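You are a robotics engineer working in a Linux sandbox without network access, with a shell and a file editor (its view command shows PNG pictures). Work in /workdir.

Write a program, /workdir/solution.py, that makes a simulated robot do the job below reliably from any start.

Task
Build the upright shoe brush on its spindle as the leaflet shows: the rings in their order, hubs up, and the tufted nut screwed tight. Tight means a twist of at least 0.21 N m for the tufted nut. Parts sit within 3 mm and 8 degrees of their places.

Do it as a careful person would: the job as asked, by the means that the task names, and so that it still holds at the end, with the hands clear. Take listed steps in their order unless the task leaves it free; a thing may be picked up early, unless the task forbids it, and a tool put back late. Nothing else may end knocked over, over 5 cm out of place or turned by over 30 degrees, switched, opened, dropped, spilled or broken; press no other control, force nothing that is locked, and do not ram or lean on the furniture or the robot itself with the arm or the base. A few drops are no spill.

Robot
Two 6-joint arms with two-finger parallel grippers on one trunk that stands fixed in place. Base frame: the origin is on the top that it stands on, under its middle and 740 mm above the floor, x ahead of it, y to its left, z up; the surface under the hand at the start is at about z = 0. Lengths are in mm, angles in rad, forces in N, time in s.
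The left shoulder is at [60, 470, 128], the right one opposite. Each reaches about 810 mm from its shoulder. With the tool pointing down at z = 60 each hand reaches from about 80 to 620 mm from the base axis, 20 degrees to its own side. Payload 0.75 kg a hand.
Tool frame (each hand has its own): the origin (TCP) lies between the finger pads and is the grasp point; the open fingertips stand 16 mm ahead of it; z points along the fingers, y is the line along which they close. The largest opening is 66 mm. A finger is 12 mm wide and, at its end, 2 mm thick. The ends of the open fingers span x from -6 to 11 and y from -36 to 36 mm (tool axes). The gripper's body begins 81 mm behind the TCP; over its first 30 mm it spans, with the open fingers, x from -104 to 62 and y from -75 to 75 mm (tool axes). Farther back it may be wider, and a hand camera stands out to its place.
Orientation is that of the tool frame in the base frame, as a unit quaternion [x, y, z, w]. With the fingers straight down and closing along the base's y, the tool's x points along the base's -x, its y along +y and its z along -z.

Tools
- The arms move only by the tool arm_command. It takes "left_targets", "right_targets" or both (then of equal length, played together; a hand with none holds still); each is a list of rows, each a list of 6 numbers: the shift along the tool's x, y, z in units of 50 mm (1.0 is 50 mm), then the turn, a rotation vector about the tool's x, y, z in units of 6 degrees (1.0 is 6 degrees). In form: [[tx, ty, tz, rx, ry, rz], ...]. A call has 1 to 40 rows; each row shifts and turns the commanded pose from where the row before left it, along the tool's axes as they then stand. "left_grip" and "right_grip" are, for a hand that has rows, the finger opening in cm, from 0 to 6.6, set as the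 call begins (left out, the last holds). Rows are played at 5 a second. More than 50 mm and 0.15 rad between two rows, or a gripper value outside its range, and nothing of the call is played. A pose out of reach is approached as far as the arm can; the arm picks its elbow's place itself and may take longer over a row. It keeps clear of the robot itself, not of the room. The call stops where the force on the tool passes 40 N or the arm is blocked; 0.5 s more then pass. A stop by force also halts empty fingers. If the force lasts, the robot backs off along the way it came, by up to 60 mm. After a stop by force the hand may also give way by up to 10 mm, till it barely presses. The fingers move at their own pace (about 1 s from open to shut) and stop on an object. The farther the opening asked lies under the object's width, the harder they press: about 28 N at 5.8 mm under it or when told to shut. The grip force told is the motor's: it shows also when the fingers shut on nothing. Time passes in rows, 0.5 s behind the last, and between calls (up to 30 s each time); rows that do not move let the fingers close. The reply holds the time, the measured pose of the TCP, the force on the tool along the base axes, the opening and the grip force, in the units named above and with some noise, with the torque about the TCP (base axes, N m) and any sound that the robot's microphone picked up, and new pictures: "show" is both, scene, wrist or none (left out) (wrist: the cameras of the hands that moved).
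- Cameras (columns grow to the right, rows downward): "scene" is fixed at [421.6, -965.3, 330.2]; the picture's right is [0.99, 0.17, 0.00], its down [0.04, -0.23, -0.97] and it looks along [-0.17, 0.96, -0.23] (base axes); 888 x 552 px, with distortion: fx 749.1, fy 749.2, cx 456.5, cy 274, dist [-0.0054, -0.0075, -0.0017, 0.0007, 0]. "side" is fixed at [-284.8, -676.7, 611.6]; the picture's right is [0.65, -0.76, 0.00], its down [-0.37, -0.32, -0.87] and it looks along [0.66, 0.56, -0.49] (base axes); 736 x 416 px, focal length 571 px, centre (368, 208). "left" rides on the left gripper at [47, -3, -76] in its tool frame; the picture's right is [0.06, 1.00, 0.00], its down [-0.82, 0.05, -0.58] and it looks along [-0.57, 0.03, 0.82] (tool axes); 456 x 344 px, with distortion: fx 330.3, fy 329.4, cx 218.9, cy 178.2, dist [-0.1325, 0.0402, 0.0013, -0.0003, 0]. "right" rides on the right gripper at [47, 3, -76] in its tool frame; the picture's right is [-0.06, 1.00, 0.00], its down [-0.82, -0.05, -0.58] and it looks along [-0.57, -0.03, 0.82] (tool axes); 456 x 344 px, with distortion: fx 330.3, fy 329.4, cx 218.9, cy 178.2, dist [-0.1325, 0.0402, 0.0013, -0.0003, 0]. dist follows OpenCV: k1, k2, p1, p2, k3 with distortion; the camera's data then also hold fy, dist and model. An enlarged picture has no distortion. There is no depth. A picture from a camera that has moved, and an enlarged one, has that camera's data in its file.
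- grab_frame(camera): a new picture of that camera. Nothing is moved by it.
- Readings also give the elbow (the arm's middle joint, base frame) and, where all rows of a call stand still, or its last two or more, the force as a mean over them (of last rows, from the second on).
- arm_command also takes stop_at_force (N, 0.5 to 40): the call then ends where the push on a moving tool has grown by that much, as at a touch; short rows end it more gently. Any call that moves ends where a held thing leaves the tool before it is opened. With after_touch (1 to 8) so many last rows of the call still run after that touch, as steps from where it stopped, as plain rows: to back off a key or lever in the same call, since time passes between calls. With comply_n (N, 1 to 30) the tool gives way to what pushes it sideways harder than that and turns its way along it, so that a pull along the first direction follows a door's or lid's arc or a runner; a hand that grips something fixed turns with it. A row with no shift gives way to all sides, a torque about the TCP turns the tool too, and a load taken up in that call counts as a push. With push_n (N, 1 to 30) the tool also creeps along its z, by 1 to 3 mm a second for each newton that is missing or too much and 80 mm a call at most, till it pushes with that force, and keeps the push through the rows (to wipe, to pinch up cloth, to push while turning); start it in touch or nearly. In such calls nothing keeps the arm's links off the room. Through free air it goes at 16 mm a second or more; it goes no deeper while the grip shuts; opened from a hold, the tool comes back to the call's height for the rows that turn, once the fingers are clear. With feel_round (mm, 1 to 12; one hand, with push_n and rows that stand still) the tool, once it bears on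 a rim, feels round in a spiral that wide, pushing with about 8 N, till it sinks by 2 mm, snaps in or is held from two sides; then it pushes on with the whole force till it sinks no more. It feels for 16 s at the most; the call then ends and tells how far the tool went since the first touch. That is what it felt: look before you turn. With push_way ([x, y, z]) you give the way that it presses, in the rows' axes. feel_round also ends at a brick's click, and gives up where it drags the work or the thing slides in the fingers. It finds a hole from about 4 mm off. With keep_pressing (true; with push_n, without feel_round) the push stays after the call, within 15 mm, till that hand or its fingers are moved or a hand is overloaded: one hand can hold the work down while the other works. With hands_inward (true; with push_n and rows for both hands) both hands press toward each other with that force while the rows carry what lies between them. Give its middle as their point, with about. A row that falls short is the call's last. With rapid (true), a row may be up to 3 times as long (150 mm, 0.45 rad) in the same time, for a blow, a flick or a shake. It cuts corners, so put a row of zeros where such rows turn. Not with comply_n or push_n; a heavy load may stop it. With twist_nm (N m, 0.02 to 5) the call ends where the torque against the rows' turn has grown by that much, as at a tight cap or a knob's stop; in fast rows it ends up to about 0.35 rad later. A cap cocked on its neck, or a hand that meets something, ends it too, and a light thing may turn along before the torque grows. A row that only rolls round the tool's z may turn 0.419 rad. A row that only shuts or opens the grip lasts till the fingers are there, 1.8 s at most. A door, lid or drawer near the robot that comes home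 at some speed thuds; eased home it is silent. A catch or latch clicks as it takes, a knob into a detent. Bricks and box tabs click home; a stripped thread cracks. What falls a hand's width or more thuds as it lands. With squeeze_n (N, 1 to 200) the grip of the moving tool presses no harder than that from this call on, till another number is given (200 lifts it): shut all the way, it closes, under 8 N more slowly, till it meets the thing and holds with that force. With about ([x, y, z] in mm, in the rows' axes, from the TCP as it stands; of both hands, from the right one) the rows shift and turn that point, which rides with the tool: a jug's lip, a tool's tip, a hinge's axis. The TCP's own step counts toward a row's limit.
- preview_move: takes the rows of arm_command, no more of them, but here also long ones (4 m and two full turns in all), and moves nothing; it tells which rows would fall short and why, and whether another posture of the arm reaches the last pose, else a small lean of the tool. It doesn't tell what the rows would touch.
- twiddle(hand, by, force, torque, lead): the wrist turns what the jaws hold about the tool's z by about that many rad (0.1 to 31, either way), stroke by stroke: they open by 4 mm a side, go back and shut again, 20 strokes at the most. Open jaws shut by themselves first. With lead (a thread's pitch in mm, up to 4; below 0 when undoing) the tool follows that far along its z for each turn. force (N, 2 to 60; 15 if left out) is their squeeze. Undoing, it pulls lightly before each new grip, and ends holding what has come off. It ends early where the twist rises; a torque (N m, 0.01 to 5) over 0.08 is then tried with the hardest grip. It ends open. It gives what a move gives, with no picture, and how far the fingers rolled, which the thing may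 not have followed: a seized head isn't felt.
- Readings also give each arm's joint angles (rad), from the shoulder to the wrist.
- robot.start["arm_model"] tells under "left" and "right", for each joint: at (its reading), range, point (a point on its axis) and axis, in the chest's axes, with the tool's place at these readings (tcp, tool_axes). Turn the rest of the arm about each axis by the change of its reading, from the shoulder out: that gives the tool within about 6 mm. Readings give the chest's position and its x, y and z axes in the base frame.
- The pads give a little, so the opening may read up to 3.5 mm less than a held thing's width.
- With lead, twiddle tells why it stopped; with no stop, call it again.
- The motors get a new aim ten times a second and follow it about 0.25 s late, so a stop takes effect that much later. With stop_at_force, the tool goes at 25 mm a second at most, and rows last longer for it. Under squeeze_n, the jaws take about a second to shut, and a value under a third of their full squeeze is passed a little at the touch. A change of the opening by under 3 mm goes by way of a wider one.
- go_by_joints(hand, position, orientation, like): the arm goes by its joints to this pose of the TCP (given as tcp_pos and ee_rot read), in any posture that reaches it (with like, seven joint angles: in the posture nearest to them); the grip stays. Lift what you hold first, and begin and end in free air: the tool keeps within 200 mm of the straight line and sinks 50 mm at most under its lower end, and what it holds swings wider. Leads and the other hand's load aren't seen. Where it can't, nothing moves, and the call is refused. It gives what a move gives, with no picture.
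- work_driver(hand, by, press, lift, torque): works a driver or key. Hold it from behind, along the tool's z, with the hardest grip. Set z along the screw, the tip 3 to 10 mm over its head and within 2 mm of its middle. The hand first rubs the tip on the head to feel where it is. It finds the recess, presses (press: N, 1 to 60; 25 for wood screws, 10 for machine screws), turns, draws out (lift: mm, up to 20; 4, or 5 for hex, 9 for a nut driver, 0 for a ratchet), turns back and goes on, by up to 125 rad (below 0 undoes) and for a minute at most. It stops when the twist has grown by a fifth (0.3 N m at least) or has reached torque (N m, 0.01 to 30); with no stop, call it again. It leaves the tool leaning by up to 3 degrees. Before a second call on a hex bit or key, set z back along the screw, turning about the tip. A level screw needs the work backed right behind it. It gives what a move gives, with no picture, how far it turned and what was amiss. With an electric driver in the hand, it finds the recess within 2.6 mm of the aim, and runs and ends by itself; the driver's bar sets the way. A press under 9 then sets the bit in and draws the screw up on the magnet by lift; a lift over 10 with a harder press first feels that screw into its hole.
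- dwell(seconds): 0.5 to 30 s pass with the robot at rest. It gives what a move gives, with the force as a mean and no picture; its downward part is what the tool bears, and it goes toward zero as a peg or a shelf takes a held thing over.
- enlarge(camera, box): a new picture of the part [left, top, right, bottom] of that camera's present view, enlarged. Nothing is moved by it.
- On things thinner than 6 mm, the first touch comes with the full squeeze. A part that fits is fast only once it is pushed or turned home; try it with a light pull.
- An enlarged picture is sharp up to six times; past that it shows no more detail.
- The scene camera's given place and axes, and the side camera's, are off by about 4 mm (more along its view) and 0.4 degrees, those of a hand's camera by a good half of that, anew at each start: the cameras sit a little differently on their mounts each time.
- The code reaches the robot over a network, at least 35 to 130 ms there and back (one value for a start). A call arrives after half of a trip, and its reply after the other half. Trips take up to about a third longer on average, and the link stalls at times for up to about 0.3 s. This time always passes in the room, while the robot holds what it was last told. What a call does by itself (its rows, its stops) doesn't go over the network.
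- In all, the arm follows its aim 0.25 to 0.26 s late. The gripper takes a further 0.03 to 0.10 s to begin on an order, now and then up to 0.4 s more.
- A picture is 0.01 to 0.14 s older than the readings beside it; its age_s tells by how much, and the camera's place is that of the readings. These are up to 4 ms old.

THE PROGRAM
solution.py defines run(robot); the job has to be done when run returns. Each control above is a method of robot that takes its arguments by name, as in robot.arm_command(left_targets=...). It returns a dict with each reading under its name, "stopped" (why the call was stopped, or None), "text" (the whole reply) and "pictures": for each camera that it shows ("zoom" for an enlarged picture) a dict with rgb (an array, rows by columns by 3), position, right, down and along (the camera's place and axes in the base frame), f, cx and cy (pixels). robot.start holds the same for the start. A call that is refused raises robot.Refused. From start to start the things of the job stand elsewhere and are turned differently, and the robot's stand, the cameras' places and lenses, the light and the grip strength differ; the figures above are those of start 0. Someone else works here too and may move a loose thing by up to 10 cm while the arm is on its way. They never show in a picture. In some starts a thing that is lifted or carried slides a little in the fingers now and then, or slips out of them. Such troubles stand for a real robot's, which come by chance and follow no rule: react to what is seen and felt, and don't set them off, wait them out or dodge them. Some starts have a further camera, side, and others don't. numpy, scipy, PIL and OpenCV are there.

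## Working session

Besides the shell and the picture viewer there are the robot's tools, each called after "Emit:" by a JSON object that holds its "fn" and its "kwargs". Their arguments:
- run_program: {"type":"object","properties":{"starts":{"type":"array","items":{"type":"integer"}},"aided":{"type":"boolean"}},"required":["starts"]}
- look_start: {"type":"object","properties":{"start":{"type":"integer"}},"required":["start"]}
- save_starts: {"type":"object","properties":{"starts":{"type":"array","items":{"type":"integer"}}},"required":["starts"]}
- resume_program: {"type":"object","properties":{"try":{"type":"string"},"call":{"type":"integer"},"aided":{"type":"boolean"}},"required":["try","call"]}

Start 0 reads:
time_s: 0.0
left_tcp_pos: [346.9, 62.1, 220.9]
left_ee_rot: [0.003, 1.0, 0.01, -0.007]
left_wrist_force: [-1.2, 2.4, 0.2]
left_ft_torque: [-0.07, -0.03, 0.02]
left_grip_width: 65.9
left_grip_force: 0.1
left_joint angles: [0.958, 0.571, 0.0, 0.756, 0.0, 1.838, 0.951]
left_elbow: [181.9, 295.9, 348.0]
right_tcp_pos: [284.6, -210.1, 318.0]
right_ee_rot: [-0.003, 1.0, -0.007, -0.007]
right_wrist_force: [0.1, 0.3, -0.7]
right_ft_torque: [0.06, 0.02, 0.03]
right_grip_width: 65.9
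right_grip_force: 0.0
right_joint angles: [0.859, 0.005, 0.0, 1.262, 0.002, 1.895, 0.852]
right_elbow: [99.9, -424.1, 427.9]
chest position: [-0.1, 0.2, 128.0]
chest axes: [[1.0, 0.0004, 0.0], [-0.0004, 1.0, 0.0], [0.0, 0.0, 1.0]]
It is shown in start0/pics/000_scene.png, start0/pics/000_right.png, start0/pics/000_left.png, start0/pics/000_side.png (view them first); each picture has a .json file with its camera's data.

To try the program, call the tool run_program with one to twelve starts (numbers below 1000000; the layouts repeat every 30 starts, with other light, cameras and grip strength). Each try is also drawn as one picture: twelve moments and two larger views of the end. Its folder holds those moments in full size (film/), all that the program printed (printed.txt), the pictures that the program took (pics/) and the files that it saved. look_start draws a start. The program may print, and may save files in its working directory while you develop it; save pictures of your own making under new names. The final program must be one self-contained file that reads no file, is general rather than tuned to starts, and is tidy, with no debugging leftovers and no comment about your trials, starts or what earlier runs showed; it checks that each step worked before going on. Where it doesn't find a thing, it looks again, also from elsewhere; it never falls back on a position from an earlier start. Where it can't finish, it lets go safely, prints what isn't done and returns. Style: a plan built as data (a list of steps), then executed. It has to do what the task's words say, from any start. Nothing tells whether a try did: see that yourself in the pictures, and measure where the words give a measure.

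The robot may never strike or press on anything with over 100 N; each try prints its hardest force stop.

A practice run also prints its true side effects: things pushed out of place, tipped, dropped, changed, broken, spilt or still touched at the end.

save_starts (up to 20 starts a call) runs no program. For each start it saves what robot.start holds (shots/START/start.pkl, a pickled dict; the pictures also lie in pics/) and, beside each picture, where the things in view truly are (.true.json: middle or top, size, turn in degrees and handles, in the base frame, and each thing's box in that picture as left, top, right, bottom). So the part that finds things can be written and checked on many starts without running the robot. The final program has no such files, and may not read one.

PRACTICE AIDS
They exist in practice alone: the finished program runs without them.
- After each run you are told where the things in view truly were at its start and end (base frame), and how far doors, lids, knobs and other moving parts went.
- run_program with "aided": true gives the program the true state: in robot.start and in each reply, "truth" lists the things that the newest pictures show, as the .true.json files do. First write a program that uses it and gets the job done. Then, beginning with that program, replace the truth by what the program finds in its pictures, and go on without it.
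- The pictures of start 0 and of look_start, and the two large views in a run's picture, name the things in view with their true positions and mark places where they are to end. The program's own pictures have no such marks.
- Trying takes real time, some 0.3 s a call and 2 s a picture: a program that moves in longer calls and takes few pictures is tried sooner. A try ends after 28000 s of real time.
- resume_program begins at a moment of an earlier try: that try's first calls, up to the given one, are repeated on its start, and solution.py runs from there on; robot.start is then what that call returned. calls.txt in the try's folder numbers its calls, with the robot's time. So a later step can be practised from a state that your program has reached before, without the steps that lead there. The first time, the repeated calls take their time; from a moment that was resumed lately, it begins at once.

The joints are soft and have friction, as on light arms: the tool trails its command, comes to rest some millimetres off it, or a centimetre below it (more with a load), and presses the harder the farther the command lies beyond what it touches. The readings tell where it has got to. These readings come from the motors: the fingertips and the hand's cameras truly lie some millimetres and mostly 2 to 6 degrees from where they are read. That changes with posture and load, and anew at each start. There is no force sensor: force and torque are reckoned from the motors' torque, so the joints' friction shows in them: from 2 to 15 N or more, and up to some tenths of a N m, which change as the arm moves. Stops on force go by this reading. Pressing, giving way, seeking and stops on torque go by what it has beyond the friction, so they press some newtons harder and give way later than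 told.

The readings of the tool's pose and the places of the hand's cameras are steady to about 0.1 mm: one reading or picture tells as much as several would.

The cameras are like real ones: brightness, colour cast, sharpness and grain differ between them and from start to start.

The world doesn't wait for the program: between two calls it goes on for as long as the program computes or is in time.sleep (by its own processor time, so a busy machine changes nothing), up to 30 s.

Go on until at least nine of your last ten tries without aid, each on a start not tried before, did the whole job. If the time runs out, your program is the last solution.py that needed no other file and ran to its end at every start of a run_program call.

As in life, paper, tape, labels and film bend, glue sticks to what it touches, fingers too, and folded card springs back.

```bash
cd /workdir; ls -laR . | head -50; nproc; free -g; python3 -c "import cv2, numpy, scipy; print(cv2.__version__, numpy.__version__, scipy.__version__)"; for f in start0/pics/*.json; do echo $f; cat $f; echo; done
```

```text
.:
total 16
drwxr-xr-x  4 agent agent 4096 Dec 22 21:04 .
drwxr-xr-x 22 root  root  4096 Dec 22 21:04 ..
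drwxr-xr-x  2 agent agent 4096 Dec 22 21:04 pics
drwxr-xr-x  3 agent agent 4096 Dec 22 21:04 start0

./pics:
total 8
drwxr-xr-x 2 agent agent 4096 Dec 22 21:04 .
drwxr-xr-x 4 agent agent 4096 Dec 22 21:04 ..

./start0:
total 12
drwxr-xr-x 3 agent agent 4096 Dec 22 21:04 .
drwxr-xr-x 4 agent agent 4096 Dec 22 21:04 ..
drwxr-xr-x 2 agent agent 4096 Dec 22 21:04 pics

./start0/pics:
total 1568
drwxr-xr-x 2 agent agent   4096 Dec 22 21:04 .
drwxr-xr-x 3 agent agent   4096 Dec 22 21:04 ..
-rw-r--r-- 1 agent agent    271 Jan  1  1970 000_left.json
-rw-r--r-- 1 agent agent 205446 Jan  1  1970 000_left.png
-rw-r--r-- 1 agent agent    274 Jan  1  1970 000_right.json
-rw-r--r-- 1 agent agent 230410 Jan  1  1970 000_right.png
-rw-r--r-- 1 agent agent    275 Jan  1  1970 000_scene.json
-rw-r--r-- 1 agent agent 675383 Jan  1  1970 000_scene.png
-rw-r--r-- 1 agent agent    195 Jan  1  1970 000_side.json
-rw-r--r-- 1 agent agent 459714 Jan  1  1970 000_side.png
2
               total        used        free      shared  buff/cache   available
Mem:               3           0           3           0           0           3
Swap:              0           0           0
4.12.0 2.3.5 1.16.1
start0/pics/000_left.json
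{"position": [300.8, 58.0, 297.4], "right": [-0.0541, 0.9984, 0.0189], "down": [0.8253, 0.034, 0.5637], "along": [0.5621, 0.046, -0.8258], "f": 330.3, "cx": 218.9, "cy": 178.2, "fy": 329.4, "dist": [-0.1325, 0.0402, 0.0013, -0.0003, 0], "model": "radial", "age_s": 0.024}
start0/pics/000_right.json
{"position": [238.4, -206.2, 394.6], "right": [0.0539, 0.9984, -0.0171], "down": [0.8254, -0.035, 0.5634], "along": [0.562, -0.0445, -0.826], "f": 330.3, "cx": 218.9, "cy": 178.2, "fy": 329.4, "dist": [-0.1325, 0.0402, 0.0013, -0.0003, 0], "model": "radial", "age_s": 0.029}
start0/pics/000_scene.json
{"position": [421.6, -965.3, 330.2], "right": [0.9852, 0.1717, 0.0], "down": [0.0401, -0.2304, -0.9723], "along": [-0.1669, 0.9578, -0.2338], "f": 749.1, "cx": 456.5, "cy": 274.0, "fy": 749.2, "dist": [-0.0054, -0.0075, -0.0017, 0.0007, 0], "model": "radial", "age_s": 0.021}
start0/pics/000_side.json
{"position": [-284.8, -676.7, 611.6], "right": [0.6479, -0.7618, 0.0], "down": [-0.3747, -0.3187, -0.8706], "along": [0.6632, 0.564, -0.4919], "f": 570.9, "cx": 368.0, "cy": 208.0, "age_s": 0.04}
```

View /workdir/start0/pics/000_scene.png

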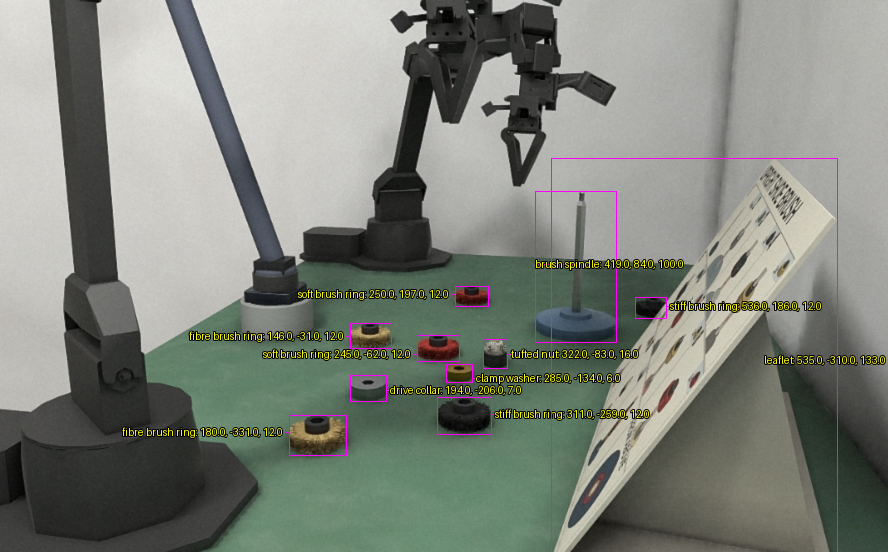

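View /workdir/start0/pics/000_right.png

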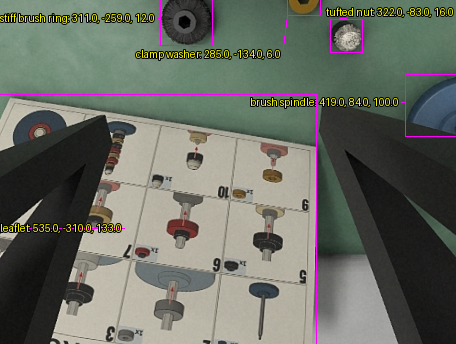

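View /workdir/start0/pics/000_left.png

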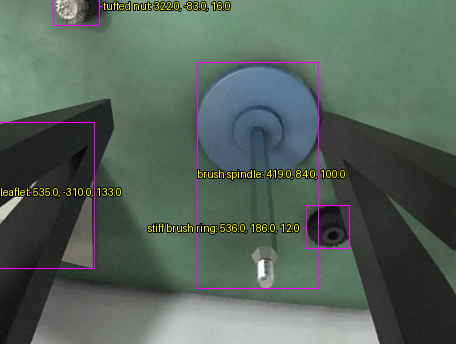

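View /workdir/start0/pics/000_side.png

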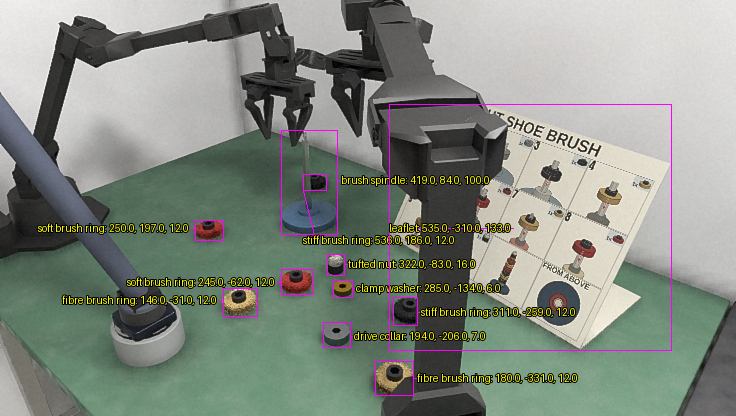

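Emit:
{"fn": "save_starts", "kwargs": {"starts": [0,1,2,3,4,5,6,7,8,9,10,11,12,13,14,15,16,17,18,19]}}

```text
shots/0: start.pkl, pics/000_scene.true.json, pics/000_right.true.json, pics/000_left.true.json, pics/000_side.true.json
shots/1: start.pkl, pics/000_scene.true.json, pics/000_right.true.json, pics/000_left.true.json, pics/000_side.true.json
shots/2: start.pkl, pics/000_scene.true.json, pics/000_right.true.json, pics/000_left.true.json, pics/000_side.true.json
shots/3: start.pkl, pics/000_scene.true.json, pics/000_right.true.json, pics/000_left.true.json, pics/000_side.true.json
shots/4: start.pkl, pics/000_scene.true.json, pics/000_right.true.json, pics/000_left.true.json, pics/000_side.true.json
shots/5: start.pkl, pics/000_scene.true.json, pics/000_right.true.json, pics/000_left.true.json, pics/000_side.true.json
shots/6: start.pkl, pics/000_scene.true.json, pics/000_right.true.json, pics/000_left.true.json, pics/000_side.true.json
shots/7: start.pkl, pics/000_scene.true.json, pics/000_right.true.json, pics/000_left.true.json, pics/000_side.true.json
shots/8: start.pkl, pics/000_scene.true.json, pics/000_right.true.json, pics/000_left.true.json, pics/000_side.true.json
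shots/9: start.pkl, pics/000_scene.true.json, pics/000_right.true.json, pics/000_left.true.json, pics/000_side.true.json
shots/10: start.pkl, pics/000_scene.true.json, pics/000_right.true.json, pics/000_left.true.json, pics/000_side.true.json
shots/11: start.pkl, pics/000_scene.true.json, pics/000_right.true.json, pics/000_left.true.json, pics/000_side.true.json
shots/12: start.pkl, pics/000_scene.true.json, pics/000_right.true.json, pics/000_left.true.json, pics/000_side.true.json
shots/13: start.pkl, pics/000_scene.true.json, pics/000_right.true.json, pics/000_left.true.json, pics/000_side.true.json
shots/14: start.pkl, pics/000_scene.true.json, pics/000_right.true.json, pics/000_left.true.json, pics/000_side.true.json
shots/15: start.pkl, pics/000_scene.true.json, pics/000_right.true.json, pics/000_left.true.json, pics/000_side.true.json
shots/16: start.pkl, pics/000_scene.true.json, pics/000_right.true.json, pics/000_left.true.json, pics/000_side.true.json
shots/17: start.pkl, pics/000_scene.true.json, pics/000_right.true.json, pics/000_left.true.json, pics/000_side.true.json
shots/18: start.pkl, pics/000_scene.true.json, pics/000_right.true.json, pics/000_left.true.json, pics/000_side.true.json
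shots/19: start.pkl, pics/000_scene.true.json, pics/000_right.true.json, pics/000_left.true.json, pics/000_side.true.json
```

Emit:
{"fn": "look_start", "kwargs": {"start": 1}}

```text
time_s: 0.0
left_tcp_pos: [326.5, 133.1, 222.5]
left_ee_rot: [0.003, 1.0, 0.008, -0.007]
left_wrist_force: [0.4, -1.2, 0.3]
left_ft_torque: [0.01, -0.01, 0.01]
left_grip_width: 66.0
left_grip_force: 0.0
left_joint angles: [0.901, 0.258, 0.0, 1.248, 0.002, 1.656, 0.894]
left_elbow: [142.9, 365.0, 403.0]
right_tcp_pos: [271.2, -97.1, 278.5]
right_ee_rot: [-0.004, 1.0, -0.009, -0.005]
right_wrist_force: [0.8, -0.9, -0.1]
right_ft_torque: [-0.01, 0.0, -0.02]
right_grip_width: 66.0
right_grip_force: 0.0
right_joint angles: [1.056, 0.291, 0.0, 1.009, 0.002, 1.861, 1.047]
right_elbow: [130.9, -345.2, 398.1]
chest position: [0.2, 0.2, 128.1]
chest axes: [[1.0, 0.0004, 0.0], [-0.0004, 1.0, 0.0], [0.0, 0.0, 1.0]]
pictures: runs/002_start1/pics/000_scene.png, runs/002_start1/pics/000_right.png, runs/002_start1/pics/000_left.png, runs/002_start1/pics/000_side.png
```

Emit:
{"fn": "save_starts", "kwargs": {"starts": [20,21,22,23,24,25,26,27,28,29,30,31,32,33,34,35,36,37,38,39]}}

```text
shots/20: start.pkl, pics/000_scene.true.json, pics/000_right.true.json, pics/000_left.true.json, pics/000_side.true.json
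shots/21: start.pkl, pics/000_scene.true.json, pics/000_right.true.json, pics/000_left.true.json, pics/000_side.true.json
shots/22: start.pkl, pics/000_scene.true.json, pics/000_right.true.json, pics/000_left.true.json, pics/000_side.true.json
shots/23: start.pkl, pics/000_scene.true.json, pics/000_right.true.json, pics/000_left.true.json, pics/000_side.true.json
shots/24: start.pkl, pics/000_scene.true.json, pics/000_right.true.json, pics/000_left.true.json, pics/000_side.true.json
shots/25: start.pkl, pics/000_scene.true.json, pics/000_right.true.json, pics/000_left.true.json, pics/000_side.true.json
shots/26: start.pkl, pics/000_scene.true.json, pics/000_right.true.json, pics/000_left.true.json, pics/000_side.true.json
shots/27: start.pkl, pics/000_scene.true.json, pics/000_right.true.json, pics/000_left.true.json, pics/000_side.true.json
shots/28: start.pkl, pics/000_scene.true.json, pics/000_right.true.json, pics/000_left.true.json, pics/000_side.true.json
shots/29: start.pkl, pics/000_scene.true.json, pics/000_right.true.json, pics/000_left.true.json, pics/000_side.true.json
shots/30: start.pkl, pics/000_scene.true.json, pics/000_right.true.json, pics/000_left.true.json, pics/000_side.true.json
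shots/31: start.pkl, pics/000_scene.true.json, pics/000_right.true.json, pics/000_left.true.json, pics/000_side.true.json
shots/32: start.pkl, pics/000_scene.true.json, pics/000_right.true.json, pics/000_left.true.json, pics/000_side.true.json
shots/33: start.pkl, pics/000_scene.true.json, pics/000_right.true.json, pics/000_left.true.json, pics/000_side.true.json
shots/34: start.pkl, pics/000_scene.true.json, pics/000_right.true.json, pics/000_left.true.json, pics/000_side.true.json
shots/35: start.pkl, pics/000_scene.true.json, pics/000_right.true.json, pics/000_left.true.json, pics/000_side.true.json
shots/36: start.pkl, pics/000_scene.true.json, pics/000_right.true.json, pics/000_left.true.json, pics/000_side.true.json
shots/37: start.pkl, pics/000_scene.true.json, pics/000_right.true.json, pics/000_left.true.json, pics/000_side.true.json
shots/38: start.pkl, pics/000_scene.true.json, pics/000_right.true.json, pics/000_left.true.json, pics/000_side.true.json
shots/39: start.pkl, pics/000_scene.true.json, pics/000_right.true.json, pics/000_left.true.json, pics/000_side.true.json
```

```bash
cd /workdir; ls shots/0 shots/0/pics; cat shots/0/pics/000_scene.true.json; echo; cat shots/0/pics/000_left.true.json; python3 - <<'E'
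import pickle,pprint
d=pickle.load(open('shots/0/start.pkl','rb'))
for k,v in d.items():
    if k=='pictures':
        for c,p in v.items(): print(c,{a:(b if a!='rgb' else b.shape) for a,b in p.items()})
    else: print(k,repr(v))
E
```

```text
shots/0:
pics
start.pkl

shots/0/pics:
000_left.json
000_left.png
000_left.true.json
000_right.json
000_right.png
000_right.true.json
000_scene.json
000_scene.png
000_scene.true.json
000_side.json
000_side.png
000_side.true.json
{"time_s": 0.0, "things": [{"name": "brush spindle", "centre": [419.0, 84.0, 100.0], "size": [116.0, 116.0, 199.0], "yaw": 6.0, "tilt": 0, "foot_top_z": [0.0, 199.0], "box": [535, 191, 616, 342]}, {"name": "drive collar", "centre": [194.0, -206.0, 7.0], "size": [37.0, 43.0, 14.0], "yaw": -75.0, "tilt": 0, "foot_top_z": [0.0, 14.0], "box": [350, 375, 386, 401]}, {"name": "stiff brush ring", "centre": [311.0, -259.0, 12.0], "size": [54.0, 54.0, 23.0], "yaw": 21.0, "tilt": 0, "foot_top_z": [0.0, 23.0], "box": [437, 397, 491, 434]}, {"name": "fibre brush ring", "centre": [146.0, -31.0, 12.0], "size": [54.0, 54.0, 23.0], "yaw": 122.0, "tilt": 0, "foot_top_z": [0.0, 23.0], "box": [350, 323, 391, 348]}, {"name": "stiff brush ring", "centre": [536.0, 186.0, 12.0], "size": [54.0, 54.0, 23.0], "yaw": -95.0, "tilt": 0, "foot_top_z": [0.0, 23.0], "box": [635, 297, 666, 318]}, {"name": "soft brush ring", "centre": [245.0, -62.0, 12.0], "size": [54.0, 54.0, 23.0], "yaw": -144.0, "tilt": 0, "foot_top_z": [0.0, 23.0], "box": [417, 335, 459, 361]}, {"name": "fibre brush ring", "centre": [180.0, -331.0, 12.0], "size": [54.0, 54.0, 23.0], "yaw": 50.0, "tilt": 0, "foot_top_z": [0.0, 23.0], "box": [289, 415, 346, 455]}, {"name": "soft brush ring", "centre": [250.0, 197.0, 12.0], "size": [54.0, 54.0, 23.0], "yaw": -151.0, "tilt":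 0, "foot_top_z": [0.0, 23.0], "box": [455, 286, 488, 306]}, {"name": "clamp washer", "centre": [285.0, -134.0, 6.0], "size": [30.0, 34.0, 11.0], "yaw": -171.0, "tilt": 0, "foot_top_z": [0.0, 11.0], "box": [446, 364, 472, 382]}, {"name": "tufted nut", "centre": [322.0, -83.0, 16.0], "size": [30.0, 30.0, 31.0], "yaw": 88.0, "tilt": 0, "foot_top_z": [0.0, 31.0], "box": [483, 339, 507, 368]}, {"name": "leaflet", "centre": [535.0, -310.0, 133.0], "size": [420.0, 193.0, 265.0], "yaw": -98.0, "tilt": 0, "foot_top_z": [0.0, 265.0], "box": [551, 158, 837, 559]}]}
{"time_s": 0.0, "things": [{"name": "brush spindle", "centre": [419.0, 84.0, 100.0], "size": [116.0, 116.0, 199.0], "yaw": 6.0, "tilt": 0, "foot_top_z": [0.0, 199.0], "box": [197, 62, 318, 288]}, {"name": "drive collar", "centre": [194.0, -206.0, 7.0], "size": [37.0, 43.0, 14.0], "yaw": -75.0, "tilt": 0, "foot_top_z": [0.0, 14.0]}, {"name": "stiff brush ring", "centre": [311.0, -259.0, 12.0], "size": [54.0, 54.0, 23.0], "yaw": 21.0, "tilt": 0, "foot_top_z": [0.0, 23.0]}, {"name": "fibre brush ring", "centre": [146.0, -31.0, 12.0], "size": [54.0, 54.0, 23.0], "yaw": 122.0, "tilt": 0, "foot_top_z": [0.0, 23.0]}, {"name": "stiff brush ring", "centre": [536.0, 186.0, 12.0], "size": [54.0, 54.0, 23.0], "yaw": -95.0, "tilt": 0, "foot_top_z": [0.0, 23.0], "box": [306, 205, 349, 248]}, {"name": "soft brush ring", "centre": [245.0, -62.0, 12.0], "size": [54.0, 54.0, 23.0], "yaw": -144.0, "tilt": 0, "foot_top_z": [0.0, 23.0]}, {"name": "fibre brush ring", "centre": [180.0, -331.0, 12.0], "size": [54.0, 54.0, 23.0], "yaw": 50.0, "tilt": 0, "foot_top_z": [0.0, 23.0]}, {"name": "soft brush ring", "centre": [250.0, 197.0, 12.0], "size": [54.0, 54.0, 23.0], "yaw": -151.0, "tilt": 0, "foot_top_z": [0.0, 23.0]}, {"name": "clamp washer",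 "centre": [285.0, -134.0, 6.0], "size": [30.0, 34.0, 11.0], "yaw": -171.0, "tilt": 0, "foot_top_z": [0.0, 11.0]}, {"name": "tufted nut", "centre": [322.0, -83.0, 16.0], "size": [30.0, 30.0, 31.0], "yaw": 88.0, "tilt": 0, "foot_top_z": [0.0, 31.0], "box": [53, -9, 99, 25]}, {"name": "leaflet", "centre": [535.0, -310.0, 133.0], "size": [420.0, 193.0, 265.0], "yaw": -98.0, "tilt": 0, "foot_top_z": [0.0, 265.0], "box": [-25, 122, 94, 268]}]}stopped None
text 'time_s: 0.0\nleft_tcp_pos: [346.9, 62.1, 220.9]\nleft_ee_rot: [0.003, 1.0, 0.01, -0.007]\nleft_wrist_force: [-1.2, 2.4, 0.2]\nleft_ft_torque: [-0.07, -0.03, 0.02]\nleft_grip_width: 65.9\nleft_grip_force: 0.1\nleft_joint angles: [0.958, 0.571, 0.0, 0.756, 0.0, 1.838, 0.951]\nleft_elbow: [181.9, 295.9, 348.0]\nright_tcp_pos: [284.6, -210.1, 318.0]\nright_ee_rot: [-0.003, 1.0, -0.007, -0.007]\nright_wrist_force: [0.1, 0.3, -0.7]\nright_ft_torque: [0.06, 0.02, 0.03]\nright_grip_width: 65.9\nright_grip_force: 0.0\nright_joint angles: [0.859, 0.005, 0.0, 1.262, 0.002, 1.895, 0.852]\nright_elbow: [99.9, -424.1, 427.9]\nchest position: [-0.1, 0.2, 128.0]\nchest axes: [[1.0, 0.0004, 0.0], [-0.0004, 1.0, 0.0], [0.0, 0.0, 1.0]]'
time_s 0.0
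left_tcp_pos [346.9, 62.1, 220.9]
left_ee_rot [0.003, 1.0, 0.01, -0.007]
left_wrist_force [-1.2, 2.4, 0.2]
left_ft_torque [-0.07, -0.03, 0.02]
left_grip_width 65.9
left_grip_force 0.1
left_joint angles [0.958, 0.571, 0.0, 0.756, 0.0, 1.838, 0.951]
left_elbow [181.9, 295.9, 348.0]
right_tcp_pos [284.6, -210.1, 318.0]
right_ee_rot [-0.003, 1.0, -0.007, -0.007]
right_wrist_force [0.1, 0.3, -0.7]
right_ft_torque [0.06, 0.02, 0.03]
right_grip_width 65.9
right_grip_force 0.0
right_joint angles [0.859, 0.005, 0.0, 1.262, 0.002, 1.895, 0.852]
right_elbow [99.9, -424.1, 427.9]
chest position [-0.1, 0.2, 128.0]
chest axes [[1.0, 0.0004, 0.0], [-0.0004, 1.0, 0.0], [0.0, 0.0, 1.0]]
scene {'position': array([ 421.6, -965.3,  330.2]), 'right': array([0.9852, 0.1717, 0.    ]), 'down': array([ 0.0401, -0.2304, -0.9723]), 'along': array([-0.1669,  0.9578, -0.2338]), 'f': 749.1, 'cx': 456.5, 'cy': 274.0, 'fy': 749.2, 'dist': array([-0.0054, -0.0075, -0.0017,  0.0007,  0.    ]), 'model': 'radial', 'age_s': 0.021, 'rgb': (552, 888, 3)}
right {'position': array([ 238.4, -206.2,  394.6]), 'right': array([ 0.0539,  0.9984, -0.0171]), 'down': array([ 0.8254, -0.035 ,  0.5634]), 'along': array([ 0.562 , -0.0445, -0.826 ]), 'f': 330.3, 'cx': 218.9, 'cy': 178.2, 'fy': 329.4, 'dist': array([-0.1325,  0.0402,  0.0013, -0.0003,  0.    ]), 'model': 'radial', 'age_s': 0.029, 'rgb': (344, 456, 3)}
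left {'position': array([300.8,  58. , 297.4]), 'right': array([-0.0541,  0.9984,  0.0189]), 'down': array([0.8253, 0.034 , 0.5637]), 'along': array([ 0.5621,  0.046 , -0.8258]), 'f': 330.3, 'cx': 218.9, 'cy': 178.2, 'fy': 329.4, 'dist': array([-0.1325,  0.0402,  0.0013, -0.0003,  0.    ]), 'model': 'radial', 'age_s': 0.024, 'rgb': (344, 456, 3)}
side {'position': array([-284.8, -676.7,  611.6]), 'right': array([ 0.6479, -0.7618,  0.    ]), 'down': array([-0.3747, -0.3187, -0.8706]), 'along': array([ 0.6632,  0.564 , -0.4919]), 'f': 570.9, 'cx': 368.0, 'cy': 208.0, 'age_s': 0.04, 'rgb': (416, 736, 3)}
arm_model {'left': {'at': [0.95801, 0.57142, 0.0, 0.75573, 0.00017, 1.83853, 0.95086], 'range': [[-3.05433, 3.05433], [-1.81514, 1.22173], [0.0, 0.0], [0.03491, 3.10669], [-3.05433, 3.05433], [-1.8326, 2.19911], [-3.05433, 3.05433]], 'point': [[60.0, 470.0, -48.0], [60.0, 470.0, 0.0], [60.0, 470.0, 0.0], [182.1, 296.3, 220.2], [293.8, 137.5, 268.4], [349.6, 58.2, 292.6], [348.1, 60.2, 187.9]], 'axis': [[0.0, 0.0, -1.0], [0.818, 0.5752, 0.0], [0.0, 0.0, 0.0], [0.818, 0.5752, 0.0], [-0.5582, 0.7938, -0.2413], [0.818, 0.5752, -0.0002], [0.014, -0.0195, 0.9997]], 'slides': [False, False, False, False, False, False, False], 'tcp': [346.9, 62.1, 92.9], 'tool_axes': [[-0.9999, 0.0062, 0.0133], [0.0064, 0.9998, 0.0194], [-0.0132, 0.0195, -0.9997]]}, 'right': {'at': [0.85783, 0.00471, 0.0, 1.26187, 0.00105, 1.8956, 0.85224], 'range': [[-3.05433, 3.05433], [-1.81514, 1.22173], [0.0, 0.0], [0.03491, 3.10669], [-3.05433, 3.05433], [-1.8326, 2.19911], [-3.05433, 3.05433]], 'point': [[60.0, -470.0, -48.0], [60.0, -470.0, 0.0], [60.0, -470.0, 0.0], [99.9, -423.9, 299.8], [224.7, -279.6, 359.7], [287.1, -207.4, 389.6], [285.6, -208.9, 284.9]], 'axis': [[0.0, 0.0, 1.0], [-0.7564, 0.6541, 0.0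], [0.0, 0.0, 0.0], [-0.7564, 0.6541, 0.0], [0.624, 0.7217, 0.2996], [-0.7567, 0.6538, 0.001], [-0.0142, -0.0148, -0.9998]], 'slides': [False, False, False, False, False, False, False], 'tcp': [284.3, -210.4, 189.9], 'tool_axes': [[-0.9999, -0.005, 0.0134], [-0.0052, 0.9999, -0.0148], [-0.0134, -0.0148, -0.9998]]}}
```

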